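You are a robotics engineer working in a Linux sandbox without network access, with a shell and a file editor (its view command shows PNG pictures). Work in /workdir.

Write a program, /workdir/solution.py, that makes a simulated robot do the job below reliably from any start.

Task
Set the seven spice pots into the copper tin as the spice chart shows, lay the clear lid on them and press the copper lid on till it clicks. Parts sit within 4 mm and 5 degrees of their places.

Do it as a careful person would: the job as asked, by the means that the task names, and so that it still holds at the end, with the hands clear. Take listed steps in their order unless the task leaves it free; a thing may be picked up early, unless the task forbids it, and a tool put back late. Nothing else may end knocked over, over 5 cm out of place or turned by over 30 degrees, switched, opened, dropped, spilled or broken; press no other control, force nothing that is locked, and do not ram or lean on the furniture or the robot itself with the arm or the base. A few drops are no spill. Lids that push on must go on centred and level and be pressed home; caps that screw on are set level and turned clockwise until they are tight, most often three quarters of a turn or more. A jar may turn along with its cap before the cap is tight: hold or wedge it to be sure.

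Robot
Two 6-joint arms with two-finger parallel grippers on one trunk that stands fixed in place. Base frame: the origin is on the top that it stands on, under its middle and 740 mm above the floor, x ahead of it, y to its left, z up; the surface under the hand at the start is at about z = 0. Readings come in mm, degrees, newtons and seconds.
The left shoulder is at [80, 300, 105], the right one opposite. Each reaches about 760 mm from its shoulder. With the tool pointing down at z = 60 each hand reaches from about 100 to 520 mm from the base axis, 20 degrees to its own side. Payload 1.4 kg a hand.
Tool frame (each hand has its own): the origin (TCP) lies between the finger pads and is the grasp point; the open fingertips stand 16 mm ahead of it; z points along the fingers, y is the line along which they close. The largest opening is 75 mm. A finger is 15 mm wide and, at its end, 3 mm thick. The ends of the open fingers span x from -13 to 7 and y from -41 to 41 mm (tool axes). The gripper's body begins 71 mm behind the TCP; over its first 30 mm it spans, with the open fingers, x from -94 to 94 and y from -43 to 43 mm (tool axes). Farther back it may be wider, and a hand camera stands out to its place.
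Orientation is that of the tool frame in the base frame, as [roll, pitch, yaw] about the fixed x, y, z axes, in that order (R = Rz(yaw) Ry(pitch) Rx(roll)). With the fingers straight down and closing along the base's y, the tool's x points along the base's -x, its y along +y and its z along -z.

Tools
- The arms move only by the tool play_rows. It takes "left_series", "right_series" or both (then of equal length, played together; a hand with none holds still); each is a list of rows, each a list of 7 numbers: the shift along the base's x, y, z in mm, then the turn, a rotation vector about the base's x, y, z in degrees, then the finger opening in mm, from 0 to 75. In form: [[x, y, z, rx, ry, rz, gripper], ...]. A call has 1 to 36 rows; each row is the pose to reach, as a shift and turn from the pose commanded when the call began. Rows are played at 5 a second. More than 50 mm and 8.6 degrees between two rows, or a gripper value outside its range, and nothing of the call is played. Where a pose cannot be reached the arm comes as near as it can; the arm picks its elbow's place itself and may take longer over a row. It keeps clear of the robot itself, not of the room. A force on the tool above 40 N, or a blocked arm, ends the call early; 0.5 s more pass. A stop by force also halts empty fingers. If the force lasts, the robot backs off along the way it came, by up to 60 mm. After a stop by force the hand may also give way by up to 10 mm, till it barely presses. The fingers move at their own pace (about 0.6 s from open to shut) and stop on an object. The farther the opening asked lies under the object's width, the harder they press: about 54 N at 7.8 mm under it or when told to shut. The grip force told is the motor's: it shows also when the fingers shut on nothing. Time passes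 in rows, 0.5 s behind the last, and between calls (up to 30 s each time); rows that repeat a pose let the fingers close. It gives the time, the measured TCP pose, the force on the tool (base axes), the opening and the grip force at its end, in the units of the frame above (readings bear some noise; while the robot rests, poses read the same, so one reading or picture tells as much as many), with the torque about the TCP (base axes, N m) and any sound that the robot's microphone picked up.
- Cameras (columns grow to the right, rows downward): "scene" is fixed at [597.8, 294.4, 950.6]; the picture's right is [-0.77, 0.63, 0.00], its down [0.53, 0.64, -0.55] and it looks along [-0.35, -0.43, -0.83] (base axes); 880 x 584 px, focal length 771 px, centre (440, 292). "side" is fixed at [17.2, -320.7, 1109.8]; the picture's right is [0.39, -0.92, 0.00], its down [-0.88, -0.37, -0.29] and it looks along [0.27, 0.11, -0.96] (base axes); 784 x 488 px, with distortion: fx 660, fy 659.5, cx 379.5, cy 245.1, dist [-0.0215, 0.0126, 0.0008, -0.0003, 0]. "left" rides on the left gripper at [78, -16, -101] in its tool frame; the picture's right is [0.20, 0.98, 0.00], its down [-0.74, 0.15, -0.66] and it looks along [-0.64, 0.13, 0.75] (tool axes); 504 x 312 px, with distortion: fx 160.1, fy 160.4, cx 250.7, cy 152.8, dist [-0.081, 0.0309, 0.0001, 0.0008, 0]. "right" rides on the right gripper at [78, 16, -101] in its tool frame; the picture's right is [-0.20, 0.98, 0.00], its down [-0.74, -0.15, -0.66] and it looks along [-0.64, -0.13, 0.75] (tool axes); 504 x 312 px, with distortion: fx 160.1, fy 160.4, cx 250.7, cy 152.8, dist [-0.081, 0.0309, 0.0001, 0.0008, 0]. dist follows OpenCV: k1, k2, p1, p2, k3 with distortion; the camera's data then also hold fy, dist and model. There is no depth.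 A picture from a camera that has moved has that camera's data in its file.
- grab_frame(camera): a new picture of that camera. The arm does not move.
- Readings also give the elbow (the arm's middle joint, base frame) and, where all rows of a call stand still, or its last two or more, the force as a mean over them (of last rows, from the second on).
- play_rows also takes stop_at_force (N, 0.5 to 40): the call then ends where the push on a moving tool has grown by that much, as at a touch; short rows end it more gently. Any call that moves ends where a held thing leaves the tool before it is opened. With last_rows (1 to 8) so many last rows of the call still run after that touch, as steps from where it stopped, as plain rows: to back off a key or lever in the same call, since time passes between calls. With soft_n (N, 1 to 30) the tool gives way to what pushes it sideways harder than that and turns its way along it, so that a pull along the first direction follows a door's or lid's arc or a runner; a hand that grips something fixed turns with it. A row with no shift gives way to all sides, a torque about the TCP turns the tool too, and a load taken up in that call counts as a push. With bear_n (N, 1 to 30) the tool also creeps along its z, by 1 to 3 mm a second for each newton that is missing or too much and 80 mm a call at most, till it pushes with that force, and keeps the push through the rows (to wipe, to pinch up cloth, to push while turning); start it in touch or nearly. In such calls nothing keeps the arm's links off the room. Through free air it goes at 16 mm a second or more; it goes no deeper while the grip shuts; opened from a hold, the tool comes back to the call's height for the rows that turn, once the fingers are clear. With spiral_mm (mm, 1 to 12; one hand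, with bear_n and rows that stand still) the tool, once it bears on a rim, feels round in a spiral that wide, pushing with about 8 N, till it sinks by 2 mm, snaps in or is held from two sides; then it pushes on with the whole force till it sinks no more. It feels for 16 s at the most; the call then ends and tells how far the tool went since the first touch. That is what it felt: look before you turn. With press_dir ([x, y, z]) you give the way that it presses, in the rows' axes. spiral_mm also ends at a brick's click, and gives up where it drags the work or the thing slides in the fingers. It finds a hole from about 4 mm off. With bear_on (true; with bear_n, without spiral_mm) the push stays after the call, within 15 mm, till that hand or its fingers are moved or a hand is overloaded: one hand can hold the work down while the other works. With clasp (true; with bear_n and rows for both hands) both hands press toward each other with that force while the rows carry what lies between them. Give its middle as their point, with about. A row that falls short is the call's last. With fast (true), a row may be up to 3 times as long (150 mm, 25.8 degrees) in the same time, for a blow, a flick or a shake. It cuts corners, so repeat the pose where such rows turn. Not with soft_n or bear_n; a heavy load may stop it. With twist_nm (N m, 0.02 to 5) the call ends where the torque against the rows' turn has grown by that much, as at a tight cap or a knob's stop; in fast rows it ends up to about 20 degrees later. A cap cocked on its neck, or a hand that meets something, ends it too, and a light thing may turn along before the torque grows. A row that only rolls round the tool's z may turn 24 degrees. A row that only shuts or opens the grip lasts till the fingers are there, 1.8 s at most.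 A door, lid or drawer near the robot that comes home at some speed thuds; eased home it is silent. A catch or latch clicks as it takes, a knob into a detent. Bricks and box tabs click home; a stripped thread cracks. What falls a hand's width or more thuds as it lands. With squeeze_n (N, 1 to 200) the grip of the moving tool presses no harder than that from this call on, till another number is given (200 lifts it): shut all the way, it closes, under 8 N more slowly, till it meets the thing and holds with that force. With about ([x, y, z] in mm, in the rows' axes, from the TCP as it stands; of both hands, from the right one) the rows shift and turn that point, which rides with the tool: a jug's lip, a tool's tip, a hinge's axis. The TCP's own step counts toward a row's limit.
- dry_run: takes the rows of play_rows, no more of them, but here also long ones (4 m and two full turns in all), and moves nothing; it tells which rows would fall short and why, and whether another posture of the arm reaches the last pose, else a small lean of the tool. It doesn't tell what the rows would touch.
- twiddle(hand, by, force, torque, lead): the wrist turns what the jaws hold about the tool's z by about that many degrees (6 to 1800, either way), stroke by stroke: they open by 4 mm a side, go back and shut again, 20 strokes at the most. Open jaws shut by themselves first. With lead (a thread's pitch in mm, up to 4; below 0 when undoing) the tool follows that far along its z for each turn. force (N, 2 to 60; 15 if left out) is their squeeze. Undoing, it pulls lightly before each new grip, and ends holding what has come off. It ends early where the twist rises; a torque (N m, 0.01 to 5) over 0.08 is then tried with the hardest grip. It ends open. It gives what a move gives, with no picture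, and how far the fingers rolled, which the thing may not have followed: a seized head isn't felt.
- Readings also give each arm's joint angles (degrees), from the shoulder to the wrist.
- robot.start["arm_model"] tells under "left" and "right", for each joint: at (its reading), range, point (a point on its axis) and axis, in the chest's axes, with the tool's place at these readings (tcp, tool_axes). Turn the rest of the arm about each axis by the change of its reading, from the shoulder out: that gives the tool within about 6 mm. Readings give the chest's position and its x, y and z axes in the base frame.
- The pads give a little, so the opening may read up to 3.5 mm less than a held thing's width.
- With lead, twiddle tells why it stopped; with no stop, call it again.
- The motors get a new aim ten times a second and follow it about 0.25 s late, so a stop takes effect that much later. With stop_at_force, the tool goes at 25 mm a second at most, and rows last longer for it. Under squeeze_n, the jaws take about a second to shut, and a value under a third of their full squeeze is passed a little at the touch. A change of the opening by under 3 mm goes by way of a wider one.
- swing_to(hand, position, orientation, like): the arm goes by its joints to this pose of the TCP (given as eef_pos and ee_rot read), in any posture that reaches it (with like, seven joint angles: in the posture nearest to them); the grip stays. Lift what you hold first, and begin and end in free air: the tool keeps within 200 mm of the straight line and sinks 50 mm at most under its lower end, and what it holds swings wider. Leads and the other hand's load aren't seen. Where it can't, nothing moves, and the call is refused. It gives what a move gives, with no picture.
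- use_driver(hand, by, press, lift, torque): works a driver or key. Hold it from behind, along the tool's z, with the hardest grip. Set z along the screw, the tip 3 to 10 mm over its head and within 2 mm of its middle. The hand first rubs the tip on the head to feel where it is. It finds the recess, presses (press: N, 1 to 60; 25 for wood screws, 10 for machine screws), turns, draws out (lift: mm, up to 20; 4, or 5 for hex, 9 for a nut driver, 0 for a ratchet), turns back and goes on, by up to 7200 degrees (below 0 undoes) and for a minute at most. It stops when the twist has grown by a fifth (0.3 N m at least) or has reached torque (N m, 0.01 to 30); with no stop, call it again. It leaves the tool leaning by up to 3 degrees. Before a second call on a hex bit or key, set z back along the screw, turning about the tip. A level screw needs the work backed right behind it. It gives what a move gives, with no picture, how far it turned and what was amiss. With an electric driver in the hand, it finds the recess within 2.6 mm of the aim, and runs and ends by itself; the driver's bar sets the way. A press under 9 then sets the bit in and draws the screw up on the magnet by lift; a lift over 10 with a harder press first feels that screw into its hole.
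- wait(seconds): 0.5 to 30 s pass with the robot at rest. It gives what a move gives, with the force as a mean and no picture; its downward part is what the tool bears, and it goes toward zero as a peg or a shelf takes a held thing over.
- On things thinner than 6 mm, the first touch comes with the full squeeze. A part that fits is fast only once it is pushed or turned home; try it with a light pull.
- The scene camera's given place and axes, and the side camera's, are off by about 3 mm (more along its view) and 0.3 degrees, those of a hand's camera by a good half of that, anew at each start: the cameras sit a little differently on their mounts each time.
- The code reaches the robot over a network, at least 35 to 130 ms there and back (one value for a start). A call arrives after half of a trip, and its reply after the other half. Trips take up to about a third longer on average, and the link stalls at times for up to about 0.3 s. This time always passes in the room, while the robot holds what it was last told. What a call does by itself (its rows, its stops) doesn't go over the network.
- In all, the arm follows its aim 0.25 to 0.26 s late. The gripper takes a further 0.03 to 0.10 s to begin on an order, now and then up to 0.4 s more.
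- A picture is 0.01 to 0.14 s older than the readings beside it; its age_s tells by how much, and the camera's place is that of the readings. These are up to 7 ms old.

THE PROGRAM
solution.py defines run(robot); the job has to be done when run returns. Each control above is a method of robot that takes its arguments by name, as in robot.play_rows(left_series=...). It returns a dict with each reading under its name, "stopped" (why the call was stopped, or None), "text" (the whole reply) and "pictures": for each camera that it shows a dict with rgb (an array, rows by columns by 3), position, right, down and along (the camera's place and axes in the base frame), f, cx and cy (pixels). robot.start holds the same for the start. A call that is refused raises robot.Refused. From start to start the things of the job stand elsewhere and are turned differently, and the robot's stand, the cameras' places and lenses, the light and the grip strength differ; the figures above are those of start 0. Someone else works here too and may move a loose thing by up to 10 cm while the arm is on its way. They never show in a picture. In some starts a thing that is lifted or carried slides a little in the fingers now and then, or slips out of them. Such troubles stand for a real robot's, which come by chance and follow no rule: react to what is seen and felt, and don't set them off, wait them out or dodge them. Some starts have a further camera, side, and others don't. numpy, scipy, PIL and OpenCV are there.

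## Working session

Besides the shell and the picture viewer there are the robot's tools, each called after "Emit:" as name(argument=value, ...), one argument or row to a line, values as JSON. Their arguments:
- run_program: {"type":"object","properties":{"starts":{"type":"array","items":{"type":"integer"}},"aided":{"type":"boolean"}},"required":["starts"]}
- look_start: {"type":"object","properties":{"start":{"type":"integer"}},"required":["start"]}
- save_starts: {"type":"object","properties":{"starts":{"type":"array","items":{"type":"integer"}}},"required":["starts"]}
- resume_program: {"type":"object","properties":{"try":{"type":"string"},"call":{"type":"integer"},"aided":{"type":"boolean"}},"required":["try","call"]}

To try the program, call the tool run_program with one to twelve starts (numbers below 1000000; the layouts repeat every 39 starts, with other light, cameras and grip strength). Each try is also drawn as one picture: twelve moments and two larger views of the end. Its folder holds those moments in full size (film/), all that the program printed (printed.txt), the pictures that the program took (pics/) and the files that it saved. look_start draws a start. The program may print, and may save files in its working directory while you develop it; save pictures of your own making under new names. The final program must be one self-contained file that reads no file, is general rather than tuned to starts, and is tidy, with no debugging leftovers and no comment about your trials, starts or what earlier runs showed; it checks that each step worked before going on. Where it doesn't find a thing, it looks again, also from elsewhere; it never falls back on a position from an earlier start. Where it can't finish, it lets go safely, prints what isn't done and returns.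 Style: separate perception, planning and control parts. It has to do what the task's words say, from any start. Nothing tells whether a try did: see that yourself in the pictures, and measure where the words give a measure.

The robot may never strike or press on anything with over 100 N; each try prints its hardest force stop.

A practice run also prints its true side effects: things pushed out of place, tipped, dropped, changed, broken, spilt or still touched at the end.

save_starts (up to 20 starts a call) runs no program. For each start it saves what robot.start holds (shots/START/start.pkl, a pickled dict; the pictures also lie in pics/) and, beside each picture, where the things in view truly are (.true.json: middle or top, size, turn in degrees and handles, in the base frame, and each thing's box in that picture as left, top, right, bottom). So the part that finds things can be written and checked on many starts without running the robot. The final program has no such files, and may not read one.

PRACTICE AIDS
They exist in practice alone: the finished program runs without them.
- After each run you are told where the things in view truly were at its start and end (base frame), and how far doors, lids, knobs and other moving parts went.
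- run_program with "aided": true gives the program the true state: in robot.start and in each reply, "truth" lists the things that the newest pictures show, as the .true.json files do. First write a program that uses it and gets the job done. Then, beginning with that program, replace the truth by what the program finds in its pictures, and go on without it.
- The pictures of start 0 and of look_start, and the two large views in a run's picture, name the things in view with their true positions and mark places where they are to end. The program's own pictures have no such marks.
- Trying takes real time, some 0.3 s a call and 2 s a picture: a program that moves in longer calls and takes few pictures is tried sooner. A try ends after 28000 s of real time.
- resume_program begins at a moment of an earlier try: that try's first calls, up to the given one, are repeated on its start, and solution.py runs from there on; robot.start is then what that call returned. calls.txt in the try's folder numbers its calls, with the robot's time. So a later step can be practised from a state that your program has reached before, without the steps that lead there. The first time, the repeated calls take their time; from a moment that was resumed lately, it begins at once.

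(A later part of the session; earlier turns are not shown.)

```bash
cd /workdir/dev; cat p1.py
```

```text
# ======================================================================================
# Perception: rims in one picture
# ======================================================================================


class View:
    """A picture with its lens. Points are given together with the camera's pose."""

    def __init__(self, picture):
        self.rgb = picture["rgb"].astype(np.float32)
        axes = np.stack([picture[key] for key in ("right", "down", "along")], 1)
        self.nominal = pose(picture["position"], Rotation.from_matrix(axes).as_matrix())
        self.focal = np.array([picture["f"], picture.get("fy", picture["f"])])
        self.centre = np.array([picture["cx"], picture["cy"]]) - 0.5
        self.distortion = picture.get("dist", np.zeros(5))
        self.free = np.zeros(self.rgb.shape[:2], np.float32)
        self.free[3:-3, 3:-3] = 1
        self.plain = {c: np.ascontiguousarray(self.rgb[..., c]) for c in (RED, BLUE)}
        self.smooth = {c: np.log(cv2.GaussianBlur(layer, (0, 0), 0.7) + 12)
                       for c, layer in self.plain.items()}

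    def project(self, camera, points):
        local = (points - camera[:3, 3]) @ camera[:3, :3]
        depth = np.maximum(local[..., 2], 0.35 * np.hypot(local[..., 0], local[..., 1]) + 1e-6)
        x, y = local[..., 0] / depth, local[..., 1] / depth
        k1, k2, p1, p2, k3 = self.distortion
        r2 = x * x + y * y
        gain = 1 + r2 * (k1 + r2 * (k2 + r2 * k3)) + 2 * (p1 * y + p2 * x)
        return np.stack([x * gain + p2 * r2, y * gain + p1 * r2], -1) * self.focal + self.centre

    def hide(self, camera, corners):
        """Mark what a convex body covers as unusable."""
        hull = cv2.convexHull(self.project(camera, corners).round().astype(np.int32))
        cv2.fillConvexPoly(self.free, hull, 0)
        cv2.polylines(self.free, [hull], True, 0, 7)

    @staticmethod
    def sample(image, pixels):
        grid = pixels.reshape(-1, pixels.shape[-2], 2).astype(np.float32)
        values = cv2.remap(image, grid, None, cv2.INTER_LINEAR, borderMode=cv2.BORDER_REPLICATE)
        return values.reshape(pixels.shape[:-1] + image.shape[2:])

    def shows(self, pixels):
        return self.sample(self.free, pixels) > 0.99

    def edge_offsets(self, channel, pixels, normals, kinds, reach, faint):
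        """How far along each normal the contour lies (px), and whether it is there at all."""
        step, border = 0.25, 12
        offsets = np.arange(-reach / step - border, reach / step + border + 1) * step
        profiles = self.sample(self.plain[channel],
                               pixels[:, None] + offsets[:, None] * normals[:, None])
        slope = ndimage.gaussian_filter1d(profiles, 3, axis=1, order=1) / step
        crest = -np.gradient(slope, step, axis=1)
        line = np.hypot(np.abs(crest) if faint else np.maximum(crest, 0), (0.6 if faint else 0.4) * slope)
        response = np.where(kinds[:, None] == RIDGE, line, -kinds[:, None] * slope)
        best = response[:, border:-border].argmax(1) + border
        before, peak, after = (response[np.arange(len(best)), best + k] for k in (-1, 0, 1))
        threshold = (0.7 if faint else 1.0) * (1.0 + 0.015 * profiles.mean(1))
        found = (peak > np.maximum(before, after)) & (peak > threshold)
        fraction = (after - before) / np.maximum(2 * (2 * peak - before - after), 1e-6)
        return offsets[best] + step * np.clip(fraction, -1, 1), found


def unobstructed(points, eye, blockers):
    """Which points can be seen from the eye past the given (shape, frame) parts."""
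    clear = np.ones(len(points), bool)
    margin = 2.5
    for shape, frame in blockers:
        inverse = np.linalg.inv(frame)
        local, origin = transform(inverse, points), transform(inverse, eye[None])
        slopes = (origin - local)[:, :2] / np.maximum((origin - local)[:, 2:], 1)
        radii = np.array([
            np.linalg.norm(local[:, :2] + slopes * np.maximum(level - local[:, 2:], 0), axis=1)
            for level in (0, -shape.height / 2, -shape.height)])
        blocked = (radii.min(0) < shape.radius + margin) & (
            (radii[0] > shape.hole - margin) | (radii.max(0) > shape.radius - margin))
        clear &= ~(blocked & (local[:, 2] < -4))
    return clear


def robust_step(jacobian, offsets, scale, prior_information, prior_offset):
    """Least squares that discounts outliers; gives the step and the samples' weights."""
    step = np.zeros(jacobian.shape[1])
    for _ in range(6):
        weights = 1 / (1 + ((offsets - jacobian @ step) / scale) ** 2)
        step = np.linalg.solve(jacobian.T @ (jacobian * weights[:, None]) + prior_information,
                               jacobian.T @ (weights * offsets) + prior_information @ prior_offset)
    return step, weights


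@dataclass
class Sighting:
    state: np.ndarray  # the best fit
    measured: np.ndarray  # what the picture alone says
    noise: np.ndarray  # covariance of that
    support: float  # share of the visible contour that was found
    visible: float  # share of the contour that is in view


class RimFinder:
    """Finds one part's rim in a view."""

    STEPS = np.diag([0.05, 0.05, 0.05, 1e-3, 1e-3])
    RIM_INFORMATION = 50.0  # of a whole rim, in 1/px^2: errors along a rim go together

    def __init__(self, view, camera, name, blockers=()):
        self.view, self.camera, self.name, self.blockers = view, camera, name, blockers
        self.shape, self.faint = SHAPES[name], name == PALE
        count = 48 if self.shape is POT_SHAPE else 120 // len(self.shape.contours)
        self.outward = np.tile(spokes(count), (len(self.shape.contours), 1))
        radii, depths, self.kinds = np.repeat(self.shape.contours, count, axis=0).T
        self.points = self.outward * radii[:, None] - np.outer(depths, [0, 0, 1])

    def pixels(self, states, points):
        return self.view.project(self.camera, transform(rim_frame(states), points))

    def outline(self, state):
        """The contour's pixels, their outward normals and which of them are in view."""
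        pixels, ahead, out = self.pixels(state, np.stack([
            self.points, self.points + 0.1 * np.cross([0, 0, 1], self.outward),
            self.points + 0.1 * self.outward]))
        normals = unit((ahead - pixels)[:, ::-1] * [1, -1] + 1e-12)
        normals *= np.sign(((out - pixels) * normals).sum(1))[:, None]
        clear = unobstructed(transform(rim_frame(state), self.points), self.camera[:3, 3],
                             self.blockers)
        return pixels, normals, self.view.shows(pixels) & clear

    def in_view(self, state):
        """Share of the rim that should show; none when seen at too flat an angle."""
        if unit(self.camera[:3, 3] - state[:3]) @ rim_frame(state)[:3, 2] < 0.36:
            return 0.0
        return self.outline(state)[2].mean()

    def pixel_size(self, state):
        return np.linalg.norm(self.camera[:3, 3] - state[:3]) / self.view.focal[0]

    def has_colour(self, state, tolerance=22.0, shaded=False):
        """Whether the colour tells this part from the others or, if shaded, at least fits it."""
        inner, outer, depth = self.shape.swatch
        patch = np.vstack([spokes(16) * r for r in np.linspace(inner, outer, 4)]) - [0, 0, depth]
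        pixels = self.pixels(state, patch)
        usable = self.view.shows(pixels) & unobstructed(
            transform(rim_frame(state), patch), self.camera[:3, 3], self.blockers)
        if usable.sum() < 6:
            return False
        red, green, blue = np.log(np.median(self.view.sample(self.view.rgb, pixels)[usable], 0) + 10)
        colour = np.array([red - green, green - blue, green])
        if shaded:
            mean, spread = COLOURS[self.name]
            return (((colour - mean) / spread * [0.8, 0.7, 0.4]) ** 2).sum() < tolerance
        misfit = {name: (((colour - mean) / spread) ** 2).sum()
                  for name, (mean, spread) in COLOURS.items() if SHAPES[name] is self.shape}
        return misfit[self.name] < tolerance and min(misfit, key=misfit.get) == self.name

    def candidates(self, height):
        """States at which the picture, laid flat at that height, shows a ring of this size."""
        cell = 1.5 if self.shape is POT_SHAPE else 2.5
        x, y = np.meshgrid(*(np.arange(low - 90, high + 90, cell) for low, high in WORK_AREA))
        pixels = self.view.project(self.camera, np.stack([x, y, np.full_like(x, height)], -1))
        along_y, along_x = np.gradient(self.view.sample(self.view.smooth[self.shape.channel], pixels))
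        gradient = (along_x + 1j * along_y) * self.view.shows(pixels)
        grain = gradient ** 2 / (np.abs(gradient) ** 2 + (0.02 * cell) ** 2)
        span = np.arange(-int(self.shape.radius / cell) - 3, int(self.shape.radius / cell) + 4)
        around = (span[None] + 1j * span[:, None]) * cell
        band = sum(np.exp(-0.5 * ((np.abs(around) - contour[0]) / cell) ** 2)
                   for contour in self.shape.contours)
        kernel = band / band.sum() * np.exp(2j * np.angle(around))
        score = sum(cv2.filter2D(part(grain).astype(np.float32), -1, part(kernel).astype(np.float32))
                    for part in (np.real, np.imag))
        (near, far), (right, left) = WORK_AREA
        peaks = ((score == ndimage.maximum_filter(score, 15)) & (score > 0.17)
                 & (x > near) & (x < far) & (y > right) & (y < left))
        order = np.argsort(-score[peaks])[:25]
        return [np.array([px, py, height, 0, 0]) for px, py in zip(x[peaks][order], y[peaks][order])]

    def fit(self, guess, covariance):
        """The rim near a guess, or None if it is not there."""
        state = self._search(guess, covariance)
        prior = np.linalg.inv(covariance)
        worth = self.RIM_INFORMATION * (0.12 if self.faint else 1.0) / len(self.points)
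        for reach in (3.0, 2.0, 1.5):
            pixels, normals, visible = self.outline(state)
            offsets, found = self.view.edge_offsets(self.shape.channel, pixels, normals,
                                                    self.kinds, reach, self.faint)
            found &= visible
            if found.sum() < 10:
                return None
            moves = self.pixels(state + self.STEPS, self.points) - pixels
            jacobian = ((moves * normals).sum(-1).T / np.diag(self.STEPS))[found]
            step, weights = robust_step(jacobian, offsets[found], 0.35 * reach,
                                        prior / worth, guess - state)
            residuals = offsets[found] - jacobian @ step
            state = state + step
        support = (np.abs(residuals) < 0.8).sum() / visible.sum()
        if support < 0.55:
            return None
        information = worth * jacobian.T @ (jacobian * weights[:, None])
        noise = np.linalg.inv(information + np.diag([1e-5, 1e-5, 1e-5, 0.1, 0.1]))
        measured = state + noise @ (worth * jacobian.T @ (weights * residuals))
        return Sighting(state, measured, noise, support, visible.mean())

    def _search(self, guess, covariance):
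        """Random search, narrowing round by round, for the state that shows the best rim."""
        rng = np.random.default_rng(0)
        root = np.linalg.cholesky(covariance)
        whiten = np.linalg.inv(root)
        some = slice(None, None, 2)
        points, kinds = self.points[some], self.kinds[some]
        image = self.view.smooth[self.shape.channel]
        spread = np.abs(self.pixels(guess + root.T, points) - self.pixels(guess, points))
        count = int(np.clip(80 * np.median(spread.max((0, 2))) ** 2, 200, 4000))
        leaders = guess[None]
        for width, gap in ((1.2, 4.0), (0.5, 3.0), (0.25, 2.5), (0.12, 2.0), (0.06, 2.0)):
            normals, visible = (a[some] for a in self.outline(leaders[0])[1:])
            states = leaders[rng.integers(len(leaders), size=count)]
            states = np.vstack([leaders, states + width * rng.normal(size=(count, 5)) @ root.T])
            pixels = self.pixels(states, points)
            inner, middle, outer = (self.view.sample(image, pixels + k * gap * normals)
                                    for k in (-1, 0, 1))
            ridge = (np.tanh((middle - inner) / 0.12) + np.tanh((middle - outer) / 0.12)) / 2
            if self.faint:
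                ridge = np.maximum(ridge, 0.4 * np.tanh(np.abs(inner - outer) / 0.2))
            response = np.where(kinds == RIDGE, ridge, np.tanh(kinds * (inner - outer) / 0.3))
            score = (response * visible * self.view.shows(pixels)).mean(1)
            score -= 0.006 * (((states - guess) @ whiten.T) ** 2).sum(1)
            leaders = states[np.argsort(-score)[:8]]
            count = max(150, count // 3)
        return leaders[0]


# ======================================================================================
# Perception: the estimate of the whole scene
# ======================================================================================


class Belief:
    """A Kalman filter over named blocks of numbers."""

    def __init__(self):
        self.mean, self.covariance, self.blocks = np.zeros(0), np.zeros((0, 0)), {}

    def __getitem__(self, key):
        return self.mean[self.blocks[key]].copy()

    def reset(self, key, mean, spread):
        if key not in self.blocks:
            self.blocks[key] = slice(len(self.mean), len(self.mean) + len(spread))
            self.mean = np.pad(self.mean, (0, len(spread)))
            self.covariance = np.pad(self.covariance, (0, len(spread)))
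        self.fade(key, 0.0, spread)
        self.mean[self.blocks[key]] = mean

    def loosen(self, key, spread):
        block = self.blocks[key]
        self.covariance[block, block] += np.diag(np.square(spread))

    def fade(self, key, kept, spread):
        """Let a block drift back toward zero with the given spread."""
        block = self.blocks[key]
        self.mean[block] *= kept
        self.covariance[block] *= kept
        self.covariance[:, block] *= kept
        self.loosen(key, np.sqrt(1 - kept ** 2) * np.asarray(spread))

    def select(self, key):
        """The matrix that picks a block out of the whole."""
        return np.eye(len(self.mean))[self.blocks[key]]

    def spread(self, jacobian):
        return jacobian @ self.covariance @ jacobian.T

    def surprise(self, jacobian, innovation, noise):
        return innovation @ np.linalg.solve(self.spread(jacobian) + noise, innovation)

    def update(self, jacobian, innovation, noise):
        cross = self.covariance @ jacobian.T
        gain = cross @ np.linalg.inv(jacobian @ cross + noise)
        self.mean += gain @ innovation
        self.covariance -= gain @ cross.T
        self.covariance = (self.covariance + self.covariance.T) / 2


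class Calibration:
    """Where the hands and cameras truly are, given the readings.

    An arm's error is made of its joints' zero offsets, their play, their sag under the hand's
    weight and the seat of its base. Each camera also sits a little off on its mount.
    """

    OFFSETS = (0.015, 0.015, 0.02, 0.04, 0.03, 0.045)
    PLAY = np.array([0.0012, 0.0012, 0.0018, 0.0035, 0.0045, 0.004])
    SAG = (0.0, 0.005, 0.0, 0.02, 0.035, 0.0)
    BASE = (5.0, 5.0, 4.0, 0.012, 0.015, 0.01)
    HAND_MOUNT = (2.0, 2.0, 2.0, 0.004, 0.004, 0.004)
    FIXED_MOUNT = (4.0, 4.0, 4.0, 0.006, 0.006, 0.006)

    def __init__(self, belief, readings, arms, cameras):
        self.belief, self.readings, self.arms = belief, readings, arms
        self._angles = {side: readings.angles(side) for side in SIDES}
        for side in SIDES:
            belief.reset((side, "offsets"), 0, self.OFFSETS)
            belief.reset((side, "play"), 0, self.PLAY)
            belief.reset((side, "sag"), self.SAG, np.full(6, 0.012))
            belief.reset((side, "base"), 0, self.BASE)
        for name in cameras:
            belief.reset((name, "mount"), 0, self.HAND_MOUNT if name in SIDES else self.FIXED_MOUNT)

    def _arm_error(self, side, angles):
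        """Matrix from the belief to the twist by which the hand is off its reading."""
        tcp, axes, points = self.arms[side].forward(angles)
        joints = np.vstack([np.cross(axes, tcp - points).T, axes.T])
        weight_at = points[5] + 0.25 * axes[5] * ((tcp - points[5]) @ axes[5])
        torques = (axes * np.cross(weight_at - points, [0, 0, -1])).sum(1) / 300
        base = np.eye(6)
        base[:3, 3:] = -skew(tcp - points[0])
        effects = {"offsets": joints, "play": joints, "sag": joints * torques, "base": base}
        return sum(effect @ self.belief.select((side, key)) for key, effect in effects.items())

    def note_motion(self, side):
        """The play in the joints changes as the arm moves."""
        angles = self.readings.angles(side)
        travel = np.linalg.norm(angles - self._angles[side])
        self.belief.fade((side, "play"), 0.93 * np.exp(-travel / 0.6), self.PLAY)
        self._angles[side] = angles

    def note_load_change(self, side):
        self.belief.loosen((side, "play"), 1.5 * self.PLAY)

    def hand(self, side):
        error = self._arm_error(side, self.readings.angles(side)) @ self.belief.mean
        return nudged(self.readings.hand(side), error)

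    def joint_bias(self, side):
        return self.readings.angles(side) - self.arms[side].inverse(self.hand(side))[0]

    def reading_for(self, side, hand):
        """The pose that the arm reads when its hand truly has the given one."""
        reading = hand
        for _ in range(3):
            angles = self.arms[side].inverse(reading)[0]
            reading = nudged(hand, -self._arm_error(side, angles) @ self.belief.mean)
        return reading

    def camera_in_hand(self, side, view):
        """A hand camera's pose in the hand frame, and the matrix from the belief to its twist."""
        nominal = np.linalg.inv(self.readings.hand(side)) @ view.nominal
        return nudged(nominal, self.belief[side, "mount"]), self.belief.select((side, "mount"))

    def camera(self, name, view):
        """A camera's pose in the base frame, and the matrix from the belief to its twist."""
        if name not in SIDES:
            return (nudged(view.nominal, self.belief[name, "mount"]),
                    self.belief.select((name, "mount")))
        hand = self.hand(name)
        local, mount = self.camera_in_hand(name, view)
        lever = np.eye(6)
        lever[:3, 3:] = -skew(hand[:3, :3] @ local[:3, 3])
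        arm = lever @ self._arm_error(name, self.readings.angles(name))
        return hand @ local, arm + np.kron(np.eye(2), hand[:3, :3]) @ mount


def apparent_motion(state, eye):
    """Matrix from a camera's twist to the change that this seems to make in a part's state."""
    axis = np.r_[state[3:], 1]
    result = np.zeros((5, 6))
    result[:3, :3] = -np.eye(3)
    result[:3, 3:] = skew(state[:3] - eye)
    result[3:, 3:] = np.c_[np.eye(2), -state[3:]] @ skew(axis)
    return result


class Scene:
    """The parts as last seen. A held part is kept in the frame of the hand that holds it."""

    CREEP = np.array([0.12, 0.12, 0.02, 2e-4, 2e-4])  # of a standing part between pictures
    SHOVE = np.array([3.0, 3.0, 0.5, 0.004, 0.004])  # of a standing part that was touched
    HELD_CREEP = np.array([0.15, 0.05, 0.15, 0.003, 0.001])
    SLIP = np.array([2.5, 0.5, 2.5, 0.08, 0.02])
    FLAT = np.array([0.3, 0.002, 0.002])  # height and slopes of a part that stands flat
    VIEW_DOUBT = np.array([0, 0, 2.5, 0.02, 0.02])  # what a camera's own error adds to these
    SURPRISE = 24.0

    def __init__(self, robot, readings, arms):
        self.robot, self.readings = robot, readings
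        self.fixed_cameras = [name for name in robot.start["pictures"] if name not in SIDES]
        self.belief = Belief()
        self.calibration = Calibration(self.belief, readings, arms, [*self.fixed_cameras, *SIDES])
        for name in SHAPES:
            self.belief.reset(name, 0, np.ones(5))
        self.known = set()
        self.confirmed = set()  # seen from near by
        self.covered = set()  # under a lid, and no longer looked for
        self.holder = {}
        self.last_seen = {}
        self._settled = set()
        self._misses = dict.fromkeys(SHAPES, 0)

    # ---- what is known

    def frame(self, name):
        frame = rim_frame(self.belief[name])
        return self.calibration.hand(self.holder[name]) @ frame if name in self.holder else frame

    def grip(self, name):
        """The pose of the hand in the frame of the part that it holds."""
        return np.linalg.inv(rim_frame(self.belief[name]))

    def missing(self):
        return [name for name in SHAPES if name not in self.known]

    def parts(self, but=()):
        return [(SHAPES[name], self.frame(name)) for name in SHAPES
                if name in self.known and name not in but]

    def in_tin(self):
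        """The parts that stand where the tin was last seen."""
        return [name for name in SHAPES if name in self.known and name not in (TIN, *self.holder)
                and level_gap(self.frame(name), self.frame(TIN)) < TIN_SHAPE.radius]

    # ---- what the robot does to it

    def forget(self, name):
        if name in self.known:
            self.last_seen[name] = self.frame(name)[:3, 3]
        for names in (self.known, self.confirmed, self._settled):
            names.discard(name)
        self.holder.pop(name, None)
        self._misses[name] = 0

    def attach(self, name, side):
        """The fingers have shut on a part, which centres it between them."""
        state = rim_state(np.linalg.inv(self.calibration.hand(side)) @ self.frame(name))
        self.belief.reset(name, state * [1, 0, 1, 1, 0], [0.8, 0.4, 0.8, 0.015, 0.01])
        self.holder[name] = side
        self._settled.discard(name)
        self.calibration.note_load_change(side)

    def detach(self, name):
        """The fingers have let go of a part, which settles level and may nudge its neighbours."""
        frame = self.frame(name)
        for other in self.known - {name}:
            if level_gap(frame, self.frame(other)) < SHAPES[name].radius + SHAPES[other].radius + 10:
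                self.belief.loosen(other, self.SHOVE / 3)
        self.belief.reset(name, rim_state(frame) * [1, 1, 1, 0, 0], [1.2, 1.2, 1.0, 0.015, 0.015])
        self.calibration.note_load_change(self.holder.pop(name))

    # ---- looking

    def look(self, camera):
        """Take a picture and learn from it. Gives the names of the parts seen."""
        return self.study(camera, self.robot.grab_frame(camera=camera)["pictures"][camera])

    def study(self, camera, picture):
        view = View(picture)
        if camera in SIDES:
            self.calibration.note_motion(camera)
            self._hide_gripper(camera, view)
        for name in self.known:
            self.belief.loosen(name, self.HELD_CREEP if name in self.holder else self.CREEP)
        held = [name for name, side in self.holder.items() if side == camera]
        largest_first = sorted(
            self.known - self.covered - set(self.holder), key=lambda name: np.linalg.norm(
                self.belief[name][:3] - view.nominal[:3, 3]) / SHAPES[name].radius)
        seen = {name for name in held + largest_first if self._track(name, camera, view)}
        seen |= self._discover(camera, view)
        for name in CHART:
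            if name in self.confirmed and name not in self._settled and name not in self.holder:
                self._settle(name)
        return seen

    def _hide_gripper(self, side, view):
        camera = self.calibration.camera_in_hand(side, view)[0]
        view.hide(camera, PALM)
        for sign in (1, -1):
            for heights in (FINGER_SECTIONS[:2, 0], FINGER_SECTIONS[1:, 0]):
                view.hide(camera, finger_points(self.readings.opening(side), heights, sign))

    def _finder(self, name, camera, view):
        """A finder for a part, and the matrix from the belief to the part's apparent state."""
        if name in self.holder:
            (frame, twist), blockers = self.calibration.camera_in_hand(camera, view), []
        else:
            (frame, twist), blockers = self.calibration.camera(camera, view), self.parts(but=[name])
        jacobian = self.belief.select(name) + apparent_motion(self.belief[name], frame[:3, 3]) @ twist
        return RimFinder(view, frame, name, blockers), jacobian

    def _track(self, name, camera, view):
        """Look for a part where it should be. One that is twice not there counts as lost."""
        finder, jacobian = self._finder(name, camera, view)
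        guess = self.belief[name]
        in_view = finder.in_view(guess)
        tin_in_doubt = TIN not in self.known or self._misses[TIN]
        if in_view < 0.35 or (tin_in_doubt and name in self.in_tin()):
            return False
        near = camera in SIDES and finder.pixel_size(guess) < 2.0
        jump = self.SLIP if name in self.holder else self.SHOVE
        sighting = finder.fit(guess, self.belief.spread(jacobian) + np.diag(jump ** 2))
        familiar = name in self.confirmed
        if not sighting or not (name in self.holder or finder.has_colour(sighting.state, shaded=familiar)):
            faint = name in CHART and name in self.in_tin() and finder.has_colour(guess, shaded=True)
            if near and in_view > 0.55 and name not in self.holder and not faint:
                self._misses[name] += 1
                if self._misses[name] >= 2 or name not in self.confirmed:
                    self.forget(name)
            return False
        innovation = sighting.measured - guess
        if self.belief.surprise(jacobian, innovation, sighting.noise) > self.SURPRISE:
            if sighting.support < 0.7 or sighting.visible < 0.5:
                return False
            self.belief.loosen(name, 2 * jump)
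        self.belief.update(jacobian, innovation, sighting.noise)
        self._misses[name] = 0
        if near and sighting.visible > 0.55:
            self.confirmed.add(name)
        return True

    def _discover(self, camera, view):
        """Search the whole view for the parts whose place is not known."""
        found, candidates = set(), {}
        for name in self.missing():
            shape = SHAPES[name]
            finder = self._finder(name, camera, view)[0]
            if shape not in candidates:
                candidates[shape] = finder.candidates(shape.height + BOARD_TOP - 3 * (name in CHART))
            rings = [ring for ring in candidates[shape] if finder.pixel_size(ring) < 2.6
                     and finder.has_colour(ring, 40.0) and finder.in_view(ring) > 0.6]
            best, best_support = None, 0.62 if finder.faint else 0.75
            for ring in rings[:3]:
                for rank, (guess, spread) in enumerate(self._stances(name, ring, finder.camera)):
                    sighting = finder.fit(guess, np.diag(spread ** 2 + self.VIEW_DOUBT ** 2))
                    if (sighting and sighting.support - 0.15 * rank > best_support
                            and sighting.visible > 0.6 and finder.has_colour(sighting.state)):
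                        best, best_support = (sighting, guess, spread), sighting.support - 0.15 * rank
            if best:
                self._admit(name, camera, view, *best)
                found.add(name)
        return found

    def _stances(self, name, ring, camera):
        """How a part seen as this ring may stand, as (state, spread), the likeliest way first."""

        def at_height(height):
            eye = camera[:3, 3]
            return np.r_[eye + (ring[:3] - eye) * (height - eye[2]) / (ring[2] - eye[2]), 0, 0]

        askew = (ring, np.array([5, 5, 6, 0.2, 0.12]))
        surfaces = self._surfaces(name, ring)
        if len(surfaces) > 1:
            return [askew]
        return [(at_height(surfaces[0] + SHAPES[name].height), np.r_[4, 4, self.FLAT]), askew]

    def _surfaces(self, name, state):
        """Heights of what a part at this spot may stand on."""
        if name not in CHART:
            return [BOARD_TOP]
        if TIN in self.known and level_gap(rim_frame(state), self.frame(TIN)) < TIN_SHAPE.radius:
            return [BOARD_TOP + TIN_FLOOR]
        near, far = BOARD_EDGE_BAND
        return [0.0] * int(state[0] < far) + [BOARD_TOP] * int(state[0] > near)

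    def _admit(self, name, camera, view, sighting, stance, spread):
        """Take a newly found part into the belief. What stood in the tin has moved with it."""
        contents, before = self.in_tin() if name == TIN else [], self.belief[name]
        self.belief.reset(name, np.r_[sighting.state[:2], stance[2:]], np.r_[50, 50, spread[2:]])
        self.belief.update(self._finder(name, camera, view)[1],
                           sighting.measured - self.belief[name], sighting.noise)
        for other in contents:
            shifted = self.belief[other] + (self.belief[name] - before) * [1, 1, 0, 0, 0]
            self.belief.reset(other, shifted, 1.5 * self.SHOVE)
        self.known.add(name)

    def _settle(self, name):
        """A pot that looks about level, at about the height of a surface, stands flat on it."""
        standing = self.belief.select(name)[2:]
        if tilt_degrees(self.frame(name)) > 7 or self.belief.spread(standing)[0, 0] > 2.2 ** 2:
            return
        for surface in self._surfaces(name, self.belief[name]):
            innovation = [surface + POT_SHAPE.height, 0, 0] - self.belief[name][2:]
            if abs(innovation[0]) < 4:
                if self.belief.surprise(standing, innovation, np.diag(self.FLAT ** 2)) > 9:
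                    self.belief.loosen(name, [2, 2, 3, 0.1, 0.1])
                self.belief.update(standing, innovation, np.diag(self.FLAT ** 2))
                self._settled.add(name)
```

```bash
cd /workdir/dev; cat tail.py watchdog.py; echo ------; cat ev.py; echo -----; cat v.py v2.py rep.py; ls ../runs | tail -15
```

```text
# ---------------- DEV ONLY
import pickle as _pk, time as _tm, traceback as _tb
np.set_printoptions(precision=1,suppress=True,linewidth=220)
_TN={TIN:'copper spice tin',CLEAR_LID:'clear inner lid',COPPER_LID:'copper window lid',**{n:n+' pot' for n in CHART}}
_F=None
def _log(*a): print(*a,file=_F,flush=True)
class _Rec:
    def __init__(s,r): s.r=r; s.start=r.start; s.Refused=r.Refused; s.log=[]; s.truth={}
    def __getattr__(s,k):
        def f(**kw):
            o=getattr(s.r,k)(**kw); s.log.append((k,kw,o))
            s.truth.update({t['name']:t for t in o.get('truth',[])})
            if k=='play_rows':
                h='left' if 'left_series' in kw else 'right'; r=kw[h+'_series']
                ex=[l.split(';')[0][:110] for l in o['text'].split('\n') if not l.startswith(('left_','right_','chest','clock','stops so')) and 'allow a turn' not in l]
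                _log(f'  {len(s.log)} t{o["clock"]} {h[0]} n{len(r)}',np.array(r[-1]),*[f'{a[:4]}{b}' for a,b in kw.items() if 'series' not in a and a!='press_dir'],o[h+'_eef_pos'],'F',o[h+'_ft_force'],'w',o[h+'_gripper_width'],ex or '')
            if k=='dry_run' and 'short' in o['text']: _log('DRY',len(s.log),o['text'][:150])
            return o
        return f
def _wrap(cls,n,fn):
    o=getattr(cls,n); setattr(cls,n,lambda s,*a,**k:fn(o,s,*a,**k))
def _study(o,s,cam,p):
    k0=set(s.known); r=o(s,cam,p); x=''
    for n in s.holder: x+=f' held {s.belief[n]*[1,1,1,57,57]} off {s.frame(n)[:3,3]-place_of(n,s.frame(TIN))[:3,3]} tilt {tilt_degrees(s.frame(n)):.1f}'
    T=s.robot.truth
    for n in s.holder:
        if _TN[n] in T and _TN[TIN] in T:
            f=s.frame(n); sh=SHAPES[n]; c=f[:3,3]+f[:3,2]*(sh.knob-sh.height)/2-s.frame(TIN)[:3,3]+[0,0,23]
            x+=f' ERR {c-(np.array(T[_TN[n]]["centre"])-T[_TN[TIN]]["centre"])} ttilt {T[_TN[n]]["tilt"]}'
    _log(f'  {len(s.robot.log)} look {cam}',','.join(sorted(n[:3] for n in r)),*([f'LOST {k0-s.known}'] if k0-s.known else []),*[f'NEW {n} {s.belief[n]*[1,1,1,57,57]}' for n in s.known-k0],x); return r
def _plan(o,s,n,t):
    p=o(s,n,t)
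    if p is None: _log('PLAN none',n); return p
    g=s.scene.frame(n)@p.grasp
    _log('PLAN',n,s.scene.belief[n]*[1,1,1,57,57],p.side,f'cost {p.cost:.1f} lean {np.degrees(np.arcsin(p.grasp[2,0])):.0f} open {p.opening:.0f} q',np.degrees(s.arms[p.side].inverse(g)[0]).round(),'' if p.stopover is None else f'via {p.stopover[:3,3]}'); return p
def _offs(s): return ' '.join(f'{n[:3]}{s.frame(n)[:3,3]-place_of(n,s.frame(TIN))[:3,3]}' for n in s.in_tin())
def _letgo(o,j,n,*a,**k):
    r=o(j,n,*a,**k); _log('LETGO',n,_offs(j.scene),'tin',j.scene.belief[TIN][:3]); return r
def _init(o,j,r):
    o(j,r); global _J; _J=j
_wrap(Scene,'study',_study);_wrap(Planner,'plan',_plan);_wrap(Job,'let_go',_letgo);_wrap(Job,'__init__',_init)
_sb=Setback.__init__
Setback.__init__=lambda s,*a:(_log('SETBACK',*a),_sb(s,*a))[1]
_run=run
def run(robot):
    global _F
    _arm_watchdog(_LIMIT); _F=open('log.txt','w'); r=_Rec(robot); t=_tm.time()
    try: _run(r)
    except BaseException: print(_tb.format_exc()[-400:])
    _sg.alarm(0)
    _log('END',_offs(_J.scene))
    _log('mount',*[_J.scene.belief[s,'mount'][:3] for s in SIDES])
    print(f'real {_tm.time()-t:.0f} cpu {_tm.process_time():.0f}')
    if type(robot).__name__!='Replay':
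        for k,kw,o in r.log:
            for p in o.get('pictures',{}).values(): p['rgb']=None
        _pk.dump((dict(robot.start),r.log),open('log.pkl','wb'))
import signal as _sg, threading as _th, os as _os
def _arm_watchdog(sec):
    def _boom(*a): raise SystemExit('WATCHDOG')
    try:
        _sg.signal(_sg.SIGALRM,_boom); _sg.alarm(int(sec))
    except Exception as e: print('no alarm',e)
    t=_th.Timer(sec+20,lambda:_os._exit(3)); t.daemon=True; t.start()
------
# summary of a batch from logs
import sys,glob,re,pickle,numpy as np
np.set_printoptions(precision=1,suppress=True,linewidth=200)
B={'salt':None,'fennel':-90,'chilli':-30,'turmeric':30,'cumin':90,'dry mango':150,'mustard':-150}
for d in sorted(glob.glob(f'/workdir/runs/{int(sys.argv[1]):03d}_*')):
    try: start,log=pickle.load(open(d+'/log.pkl','rb'))
    except Exception: print(d,'no log'); continue
    T={}
    for k,kw,o in log: T.update({t['name']:t for t in o.get('truth',[])})
    o=d.split('_')[-1]
    if T:
        c=np.array(T['copper spice tin']['centre'])
        e=[np.linalg.norm(T[n+' pot']['centre'][:2]-c[:2]-(0 if b is None else 58.2*np.array([np.cos(np.radians(b)),np.sin(np.radians(b))]))) for n,b in B.items()]
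        o+=f' err {np.array(e)}'
    print(o); last=''
    for l in open(d+'/log.txt'):
        m=re.match(r'  (\d+) ',l)
        if m: last=m[1]
        if l.startswith(('SETB','DRY','PLAN none')) or 'via' in l: print('   ',last,l.strip()[:130])
        elif 'LOST' in l: print('   ',last,re.search(r'LOST \{.*?\}',l)[0])
        elif l.rstrip().endswith(("']",'"]')) and 'stop8' not in l and 'held thing' not in l: print('   ',last,l[l.index(' F '):].strip()[:150])
-----
import sys
from rep import *
pm=picmap(sys.argv[1]); out=sys.argv[2]; sc=float(sys.argv[3]); cols=int(sys.argv[4]); ims=[]
for n in sys.argv[5:]:
    f=pm[int(n)]; im=cv2.imread(f)
    if sc<0 and im.shape[1]==504: im=cv2.resize(im[30:230,112:392],None,fx=-sc,fy=-sc,interpolation=cv2.INTER_CUBIC)
    else: im=cv2.resize(im,(int(504*sc),int(312*sc)),interpolation=cv2.INTER_CUBIC)
    cv2.putText(im,n+' '+f.split('_')[-1][:-4],(5,15),0,0.5,(0,255,255),1); ims.append(im)
while len(ims)%cols: ims.append(0*ims[0])
cv2.imwrite('/workdir/pics/'+out+'.png',np.vstack([np.hstack(ims[i:i+cols]) for i in range(0,len(ims),cols)]))
import sys
from rep import *
ims=[]
for a in sys.argv[3:]:
    r,n=a.split(':'); im=cv2.imread(picmap(r)[int(n)])[60:190,187:317]; im=cv2.resize(im,None,fx=2.6,fy=2.6,interpolation=cv2.INTER_CUBIC); cv2.putText(im,a,(5,15),0,0.5,(0,255,255),1); ims.append(im)
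cols=int(sys.argv[2])
while len(ims)%cols: ims.append(0*ims[0])
cv2.imwrite('/workdir/pics/'+sys.argv[1]+'.png',np.vstack([np.hstack(ims[i:i+cols]) for i in range(0,len(ims),cols)]))
import glob,pickle,cv2,numpy as np
def rundir(n): a=str(n).split("_"); return glob.glob(f"/workdir/runs/{int(a[0]):03d}_start"+(a[1] if len(a)>1 else "*"))[0]
def picmap(n):
    d=rundir(n); calls=[int(l.split()[0]) for l in open(d+'/calls.txt') if 'grab_frame' in l]
    pics=sorted((f for f in glob.glob(d+'/pics/*.png') if '/000_' not in f),key=lambda f:int(f.split('/')[-1].split('_')[0]))
    return dict(zip(calls,pics))
def loadrun(n):
    start,log=pickle.load(open(rundir(n)+'/log.pkl','rb')); pm=picmap(n)
    for i,(k,kw,o) in enumerate(log):
        if k=='grab_frame': o['pictures'][kw['camera']]['rgb']=cv2.imread(pm[i+1])[...,::-1]
    return start,log
008_start30
009_start10
010_start10
010_start13
011_start12
012_start10
012_start13
012_start5
013_start5
014_start0
014_start10
014_start23
014_start29
014_start3
014_start5
```

```bash
cd /workdir/runs/014_start10; grep -n "LETGO\|PLAN\|SETBACK\|END" log.txt | cut -c1-330
```

```text
25:PLAN salt [ 113.4 -109.1   36.     0.    -0. ] right cost 0.0 lean 10 open 74 q [  78.  -14.  135.   61.   80. -102.] 
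56:LETGO salt sal[-0.  -0.4 -0.4] tin [283.7   1.7  56.4]
57:PLAN fennel [119.9  43.2  35.7   0.   -0. ] right cost 0.0 lean 10 open 74 q [ 78.  19. 101.  63.  99. 108.] 
84:LETGO fennel sal[ 0.  -0.1 -0.5] fen[ 0.7  1.4 -0.4] tin [283.8   1.1  56.5]
85:PLAN chilli [426.2  65.1  46.    0.    0. ] left cost 0.5 lean 20 open 74 q [ 30.  36.  74.  66.  70. -77.] 
113:LETGO chilli sal[-0.1  0.1 -0.6] fen[ 0.6  0.4 -0.6] chi[-0.3 -1.3 -0.5] tin [284.2   1.7  56.5]
114:PLAN turmeric [364.9 153.3  45.8   0.   -0. ] left cost 0.1 lean 10 open 74 q [  28.   16.  102.   65.   81. -110.] 
124:SETBACK it slipped out of the fingers
127:PLAN turmeric [364.6 155.1  45.9   0.   -0. ] left cost 0.1 lean 10 open 74 q [  28.   16.  102.   64.   80. -105.] 
154:LETGO turmeric sal[-0.3  1.4 -0.5] fen[-0.2  1.7 -0.6] chi[-0.6 -0.3 -0.4] tur[ 0.3  0.3 -0.1] tin [284.8   0.5  56.4]
155:PLAN cumin [ 432.3 -168.2   46.    -0.1    0.1] right cost 0.5 lean 0 open 74 q [ 13.  25.  92.  64.  90. 109.] 
183:LETGO cumin sal[ 0.2  0.8 -0.8] fen[-0.7  0.4 -0.8] chi[-1.  -1.7 -0.9] tur[ 0.7 -1.6 -0.3] cum[-0.8  0.6 -0.6] tin [284.8   1.6  56.7]
184:PLAN dry mango [110.4 182.   36.3  -0.1   0.1] left cost 0.4 lean 0 open 74 q [ 55. -21. 141.  60.  90.  31.] 
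210:LETGO dry mango sal[-0.4  0.7 -0.8] fen[-0.7  0.4 -0.8] chi[-1.  -2.4 -0.9] tur[ 0.8 -3.  -0.7] cum[-0.   0.6 -0.6] dry[-0.9  0.1 -0.9] tin [285.    2.4  56.8]
211:PLAN mustard [ 337.5 -168.5   46.    -0.     0.1] right cost 1.6 lean 28 open 74 q [ 34.  13. 108.  65. 118. 102.] 
237:LETGO mustard sal[ 0.3  0.8 -1. ] fen[ 2.5 -0.5 -0.7] chi[ 0.1 -2.1 -0.9] tur[ 1.7 -2.5 -0.9] cum[ 0.9  1.  -0.9] dry[ 0.7  3.2 -0.8] mus[-0.1  0.9 -1. ] tin [284.2   1.8  56.8]
240:PLAN dry mango [234.7  34.4  49.9   0.    0. ] left cost 5.8 lean 28 open 74 q [ 61.  -3. 125.  33. 104.  28.] 
248:SETBACK the fingers did not get down to it
249:PLAN dry mango [235.   34.4  50.    0.    0. ] right cost 6.0 lean 28 open 74 q [ 70.  27.  87.  71. 118. 101.] 
288:LETGO dry mango sal[ 0.8 -0.2 -0.8] fen[ 3.1 -1.6 -0.8] chi[ 0.8 -2.9 -1. ] tur[ 2.5 -3.3 -1. ] cum[ 6.3 -2.3 -1. ] dry[-0.8 -0.5 -0.8] mus[ 1.7 -2.5 -0.3] tin [284.    2.4  56.7]
292:PLAN fennel [287.1 -57.4  50.    0.    0.1] right cost 8.5 lean 28 open 63 q [ 41.   3. 118.  39.  69. -46.] 
299:SETBACK the fingers did not get down to it
300:PLAN turmeric [337.1  28.3  49.7   0.    0.1] left cost 9.0 lean 0 open 63 q [38. 32. 80. 68. 90. 62.] 
308:SETBACK the fingers did not get down to it
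309:PLAN turmeric [337.4  28.4  49.7   0.    0.1] right cost 10.2 lean 10 open 63 q [49. 38. 69. 64. 94. 25.] 
341:LETGO turmeric sal[-0.4  0.2 -0.6] fen[-1.3 -1.3 -0.8] chi[-1.5 -5.5 -1.4] tur[ 0.9 -0.2 -0.7] cum[ 3.1 -0.9 -1.3] dry[-4.3  0.  -0.7] mus[-0.7 -3.1 -0.6] tin [286.7   2.1  56.8]
344:PLAN chilli [335.  -32.3  49.6  -0.2   0.2] right cost 6.0 lean 10 open 74 q [ 42.  26.  87.  64. 100.  72.] 
351:SETBACK the fingers did not get down to it
352:PLAN chilli [334.6 -32.5  49.6  -0.2   0.3] left cost 6.0 lean 10 open 74 q [50. 38. 69. 63. 93. 19.] 
385:LETGO chilli sal[ 0.   0.2 -0.7] fen[-6.5 -0.5 -0.9] chi[-0.9  0.7 -0.7] tur[ 0.8  0.9 -0.8] cum[ 2.5 -0.5 -1.3] dry[-3.8 -0.2 -0.8] mus[-1.4 -2.  -0.8] tin [287.    2.3  56.8]
386:PLAN clear lid [314.4 353.1  14.4  -0.   -0.2] left cost 0.0 lean 10 open 40 q [-10.   1. 124.  48.  84. -39.] 
406:LETGO clear lid cle[-0.2  0.1  0.7] sal[ 0.2  0.3 -0.7] fen[-6.2 -0.4 -0.9] chi[-0.6  0.8 -0.7] tur[ 1.   1.1 -0.8] cum[ 2.7 -0.4 -1.2] dry[-3.6 -0.  -0.8] mus[-1.1 -1.8 -0.8] tin [286.7   2.1  56.8]
407:PLAN copper lid [ 322.9 -332.4   36.6    0.1    0. ] right cost 0.0 lean 10 open 40 q [-10.   0. 119.  64.  99. 111.] 
429:LETGO copper lid cop[-0.4  1.3 -2.3] cle[-0.2  0.   0.7] sal[ 0.2  0.1 -0.7] fen[-6.3 -0.6 -0.9] chi[-0.7  0.6 -0.7] tur[ 1.   0.8 -0.8] cum[ 2.7 -0.6 -1.2] dry[-3.6 -0.3 -0.8] mus[-1.1 -2.  -0.8] tin [286.7   2.4  56.8]
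431:END cop[-0.4  1.3 -2.3] cle[-0.2  0.   0.7] sal[ 0.2  0.1 -0.7] fen[-6.3 -0.6 -0.9] chi[-0.7  0.6 -0.7] tur[ 1.   0.8 -0.8] cum[ 2.7 -0.6 -1.2] dry[-3.6 -0.3 -0.8] mus[-1.1 -2.  -0.8]
```

```bash
cd /workdir/runs/014_start5; grep -n "LETGO\|PLAN\|SETBACK\|END" log.txt | cut -c1-300 | head -60
```

```text
24:PLAN salt [ 283.6 -252.    46.    -0.     0. ] right cost 0.0 lean 10 open 74 q [  9.  -7. 127.  62. 100.  99.] 
42:SETBACK it slipped out of the fingers
47:PLAN salt [ 291.6 -105.9   50.     0.    -0. ] right cost 0.0 lean 10 open 74 q [ 37.   8. 111.  63. 100. 104.] 
67:SETBACK it slipped out of the fingers
71:PLAN fennel [ 130.6 -156.1   40.4  -13.2   -0.2] right cost 0.0 lean 10 open 74 q [ 74. -29. 144.  55. 111.  53.] 
100:LETGO fennel sal[ 0.4 -1.1 -0.4] fen[ 0.7  1.6 -0.2] tin [ 287.6 -103.7   56.3]
101:PLAN chilli [ 451.9 -122.    45.9   -0.2    0. ] right cost 0.5 lean 28 open 74 q [ 30.  34.  77.  66. 118.  84.] 
112:SETBACK it slipped out of the fingers
115:PLAN chilli [ 457.  -119.1   46.     0.     0. ] right cost 0.6 lean 28 open 74 q [ 31.  36.  74.  67. 118.  84.] 
143:LETGO chilli sal[ 0.5 -0.8 -0.6] fen[ 0.9  0.7 -0.7] chi[ 0.5  0.4 -0.6] tin [ 287.1 -102.8   56.6]
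144:PLAN turmeric [345.2  77.5  45.8   0.    0. ] right cost 0.6 lean 20 open 74 q [ 55.  40.  66.  60. 105.  47.] 
148:PLAN turmeric [384.8 140.9  46.   -0.    0. ] right cost 0.9 lean 28 open 74 q [54. 47. 58. 48. 90. -0.] 
175:LETGO turmeric sal[ 1.7 -1.8 -0.9] fen[ 1.4  0.5 -0.9] chi[ 1.5  0.1 -1. ] tur[ 0.2  1.1 -0.7] tin [ 286.3 -102.5   56.8]
176:PLAN cumin [121.1 -63.6  35.8  -0.   -0.1] left cost 0.3 lean 10 open 74 q [ 82.  23.  94.  56.  82. -49.] 
208:LETGO cumin sal[ 1.1 -0.7 -0.8] fen[ 0.4  1.2 -0.8] chi[ 0.8  0.1 -0.9] tur[ 0.1  0.6 -0.6] cum[-0.4  0.8 -0.4] tin [ 286.9 -103.    56.6]
209:PLAN dry mango [107.9  67.8  36.5   0.   -0. ] right cost 0.2 lean 10 open 74 q [ 81.  24.  94.  65. 100. 105.] 
241:LETGO dry mango sal[ 1.3 -1.3 -1.1] fen[ 1.   0.7 -1. ] chi[ 1.6 -0.7 -1.1] tur[ 0.9  0.2 -0.9] cum[ 1.1  0.1 -0.7] dry[ 1.6 -2.1 -1. ] tin [ 285.8 -102.1   56.9]
242:PLAN mustard [ 182.5 -271.7   46.2    0.1    0.2] right cost 4.4 lean 10 open 74 q [ 16. -34. 144.  61.  85. -32.] 
246:PLAN mustard [ 182.2 -271.2   46.2    0.1    0.2] right cost 4.7 lean 10 open 74 q [ 11. -34. 144.  62.  96.  34.] 
250:PLAN mustard [ 182.2 -271.2   46.2    0.1    0.2] right cost 4.2 lean -12 open 74 q [ -6. -12. 136.  66.  84.  30.] via [ 263.9 -242.2   46. ]
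254:PLAN mustard [ 182.3 -271.2   46.2    0.1    0.2] right cost 4.1 lean -12 open 74 q [ 31. -11. 136.  66.  96. -28.] via [ 263.9 -242.2   46. ]
269:SETBACK it slipped out of the fingers
272:PLAN mustard [ 266.4 -232.    45.9    0.     0. ] right cost 1.5 lean 28 open 74 q [ 31.  -6. 128.  65. 117. 104.] 
301:LETGO mustard sal[ 1.  -0.7 -0.9] fen[ 4.3 -0.9 -0.6] chi[ 1.6  0.4 -0.9] tur[ 1.3  0.3 -0.8] cum[ 1.3  0.4 -0.7] dry[ 1.   2.8 -0.5] mus[ 2.3 -0.2 -0.8] tin [ 285.6 -102.7   56.7]
304:PLAN fennel [ 290.6 -162.2   49.9    0.1    0.1] right cost 5.1 lean 28 open 74 q [ 21.  -6. 127.  48.  64. -66.] 
312:SETBACK the fingers did not get down to it
313:PLAN fennel [ 290.6 -162.    50.     0.1    0.1] right cost 9.5 lean 0 open 74 q [ 21.  -3. 124.  59.  90. 111.] 
322:SETBACK the fingers did not get down to it
323:PLAN fennel [ 290.7 -162.1   50.     0.1    0.1] right cost 5.9 lean 10 open 63 q [ 33.   1. 119.  55.  82. -57.] 
352:LETGO fennel sal[ 0.3  0.1 -1.2] fen[-0.5 -0.2 -0.8] chi[ 3.3  5.5 -1.3] tur[ 0.4  1.5 -0.9] cum[ 0.6  0.8 -1. ] dry[ 0.6  5.  -1. ] mus[-0.3  0.9 -1. ] tin [ 286.7 -103.5   56.8]
353:PLAN dry mango [236.8 -69.4  49.9   0.    0. ] right cost 5.6 lean 10 open 74 q [ 56.   6. 113.  62.  80. -94.] 
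360:SETBACK the fingers did not get down to it
361:PLAN dry mango [237.1 -70.   49.8   0.    0.1] right cost 5.5 lean 28 open 74 q [ 62.   6. 114.  61. 118.  92.] 
393:LETGO dry mango sal[ 1.5 -2.1 -1. ] fen[ 0.1 -1.7 -0.7] chi[ 3.8  3.6 -1.1] tur[ 1.   0.3 -0.9] cum[ 4.2 -0.5 -0.6] dry[-0.1 -0.6 -0.8] mus[ 2.  -2.3 -0.4] tin [ 285.6 -101.7   56.6]
396:PLAN chilli [ 339.8 -128.1   49.5   -0.1   -0. ] right cost 6.8 lean 10 open 63 q [ 29.  14. 104.  57.  99.  59.] 
426:LETGO chilli sal[ 0.9 -1.3 -1.1] fen[-0.4 -1.  -1. ] chi[ 0.4 -0.9 -0.9] tur[ 0.7  1.8 -1.2] cum[ 4.1  0.8 -0.9] dry[-1.2  0.8 -0.8] mus[ 1.3 -2.4 -0.8] tin [ 286.4 -102.8   56.9]
427:PLAN cumin [290.5 -43.8  50.   -0.    0. ] left cost 6.7 lean 28 open 74 q [ 53.  17. 102.  36.  76. -28.] 
438:SETBACK the fingers did not get down to it
442:PLAN dry mango [236.5 -79.6  49.8   0.   -0.1] right cost 4.4 lean 20 open 63 q [ 56.   4. 115.  61. 110.  92.] 
475:LETGO dry mango sal[ 1.4 -1.7 -1.1] fen[ 0.5 -1.5 -0.9] chi[ 0.8 -0.9 -1.1] tur[ 1.8 -2.5 -1.1] cum[ 6.   0.4 -0.7] dry[ 2.8 -2.1 -0.7] mus[ 3.1 -5.9 -0.6] tin [ 285.7 -102.2   56.7]
476:PLAN dry mango [238.1 -75.2  50.    0.   -0. ] right cost 1.7 lean 28 open 74 q [ 61.   5. 115.  60. 118.  91.] 
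503:LETGO dry mango sal[ 1.4 -1.7 -1.2] fen[ 1.1 -1.4 -1. ] chi[ 0.6 -0.9 -1.3] tur[ 2.1 -3.  -1.4] cum[ 6.6  0.2 -0.9] dry[ 3.  -1.9 -0.8] mus[ 3.5 -6.7 -0.9] tin [ 285.6 -102.    56.9]
504:PLAN dry mango [238.1 -74.7  50.    0.   -0. ] right cost 1.4 lean 28 open 74 q [ 61.   5. 115.  60. 118.  91.] 
533:LETGO dry mango sal[ 1.1 -1.8 -1.4] fen[ 1.7 -1.7 -1. ] chi[ 0.7 -0.9 -1.5] tur[ 2.6 -3.3 -1.7] cum[ 7.   0.2 -1.1] dry[-0.6 -1.1 -1. ] mus[ 4.  -7.1 -1.2] tin [ 285.4 -101.7   57. ]
534:PLAN clear lid [286.2 273.1  14.6   0.   -0.2] left cost 0.2 lean 20 open 40 q [  5. -16. 139.  39.  82. -24.] 
560:LETGO clear lid cle[0.2 0.8 0.6] sal[ 0.6 -1.2 -1.2] fen[ 1.2 -1.1 -0.9] chi[ 0.2 -0.3 -1.3] tur[ 2.1 -2.7 -1.5] cum[ 6.7  0.7 -0.9] dry[-0.9 -0.6 -0.9] mus[ 3.6 -6.6 -1. ] tin [ 285.9 -102.3   56.9]
561:PLAN copper lid [ 306.  -407.2   36.4    0.     0. ] right cost 0.0 lean 10 open 40 q [-26.   1. 118.  63. 100. 106.] 
585:LETGO copper lid cop[ 0.2  0.6 -2.3] cle[0.1 0.7 0.6] sal[ 0.3 -1.3 -1.3] fen[ 0.9 -1.2 -0.9] chi[-0.1 -0.4 -1.3] tur[ 1.8 -2.9 -1.5] cum[ 6.4  0.5 -0.9] dry[-1.2 -0.7 -0.9] mus[ 3.4 -6.7 -1. ] tin [ 286.2 -102.2   56.9]
587:END cop[ 0.2  0.6 -2.3] cle[0.1 0.7 0.6] sal[ 0.3 -1.3 -1.3] fen[ 0.9 -1.2 -0.9] chi[-0.1 -0.4 -1.3] tur[ 1.8 -2.9 -1.5] cum[ 6.4  0.5 -0.9] dry[-1.2 -0.7 -0.9] mus[ 3.4 -6.7 -1. ]
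```

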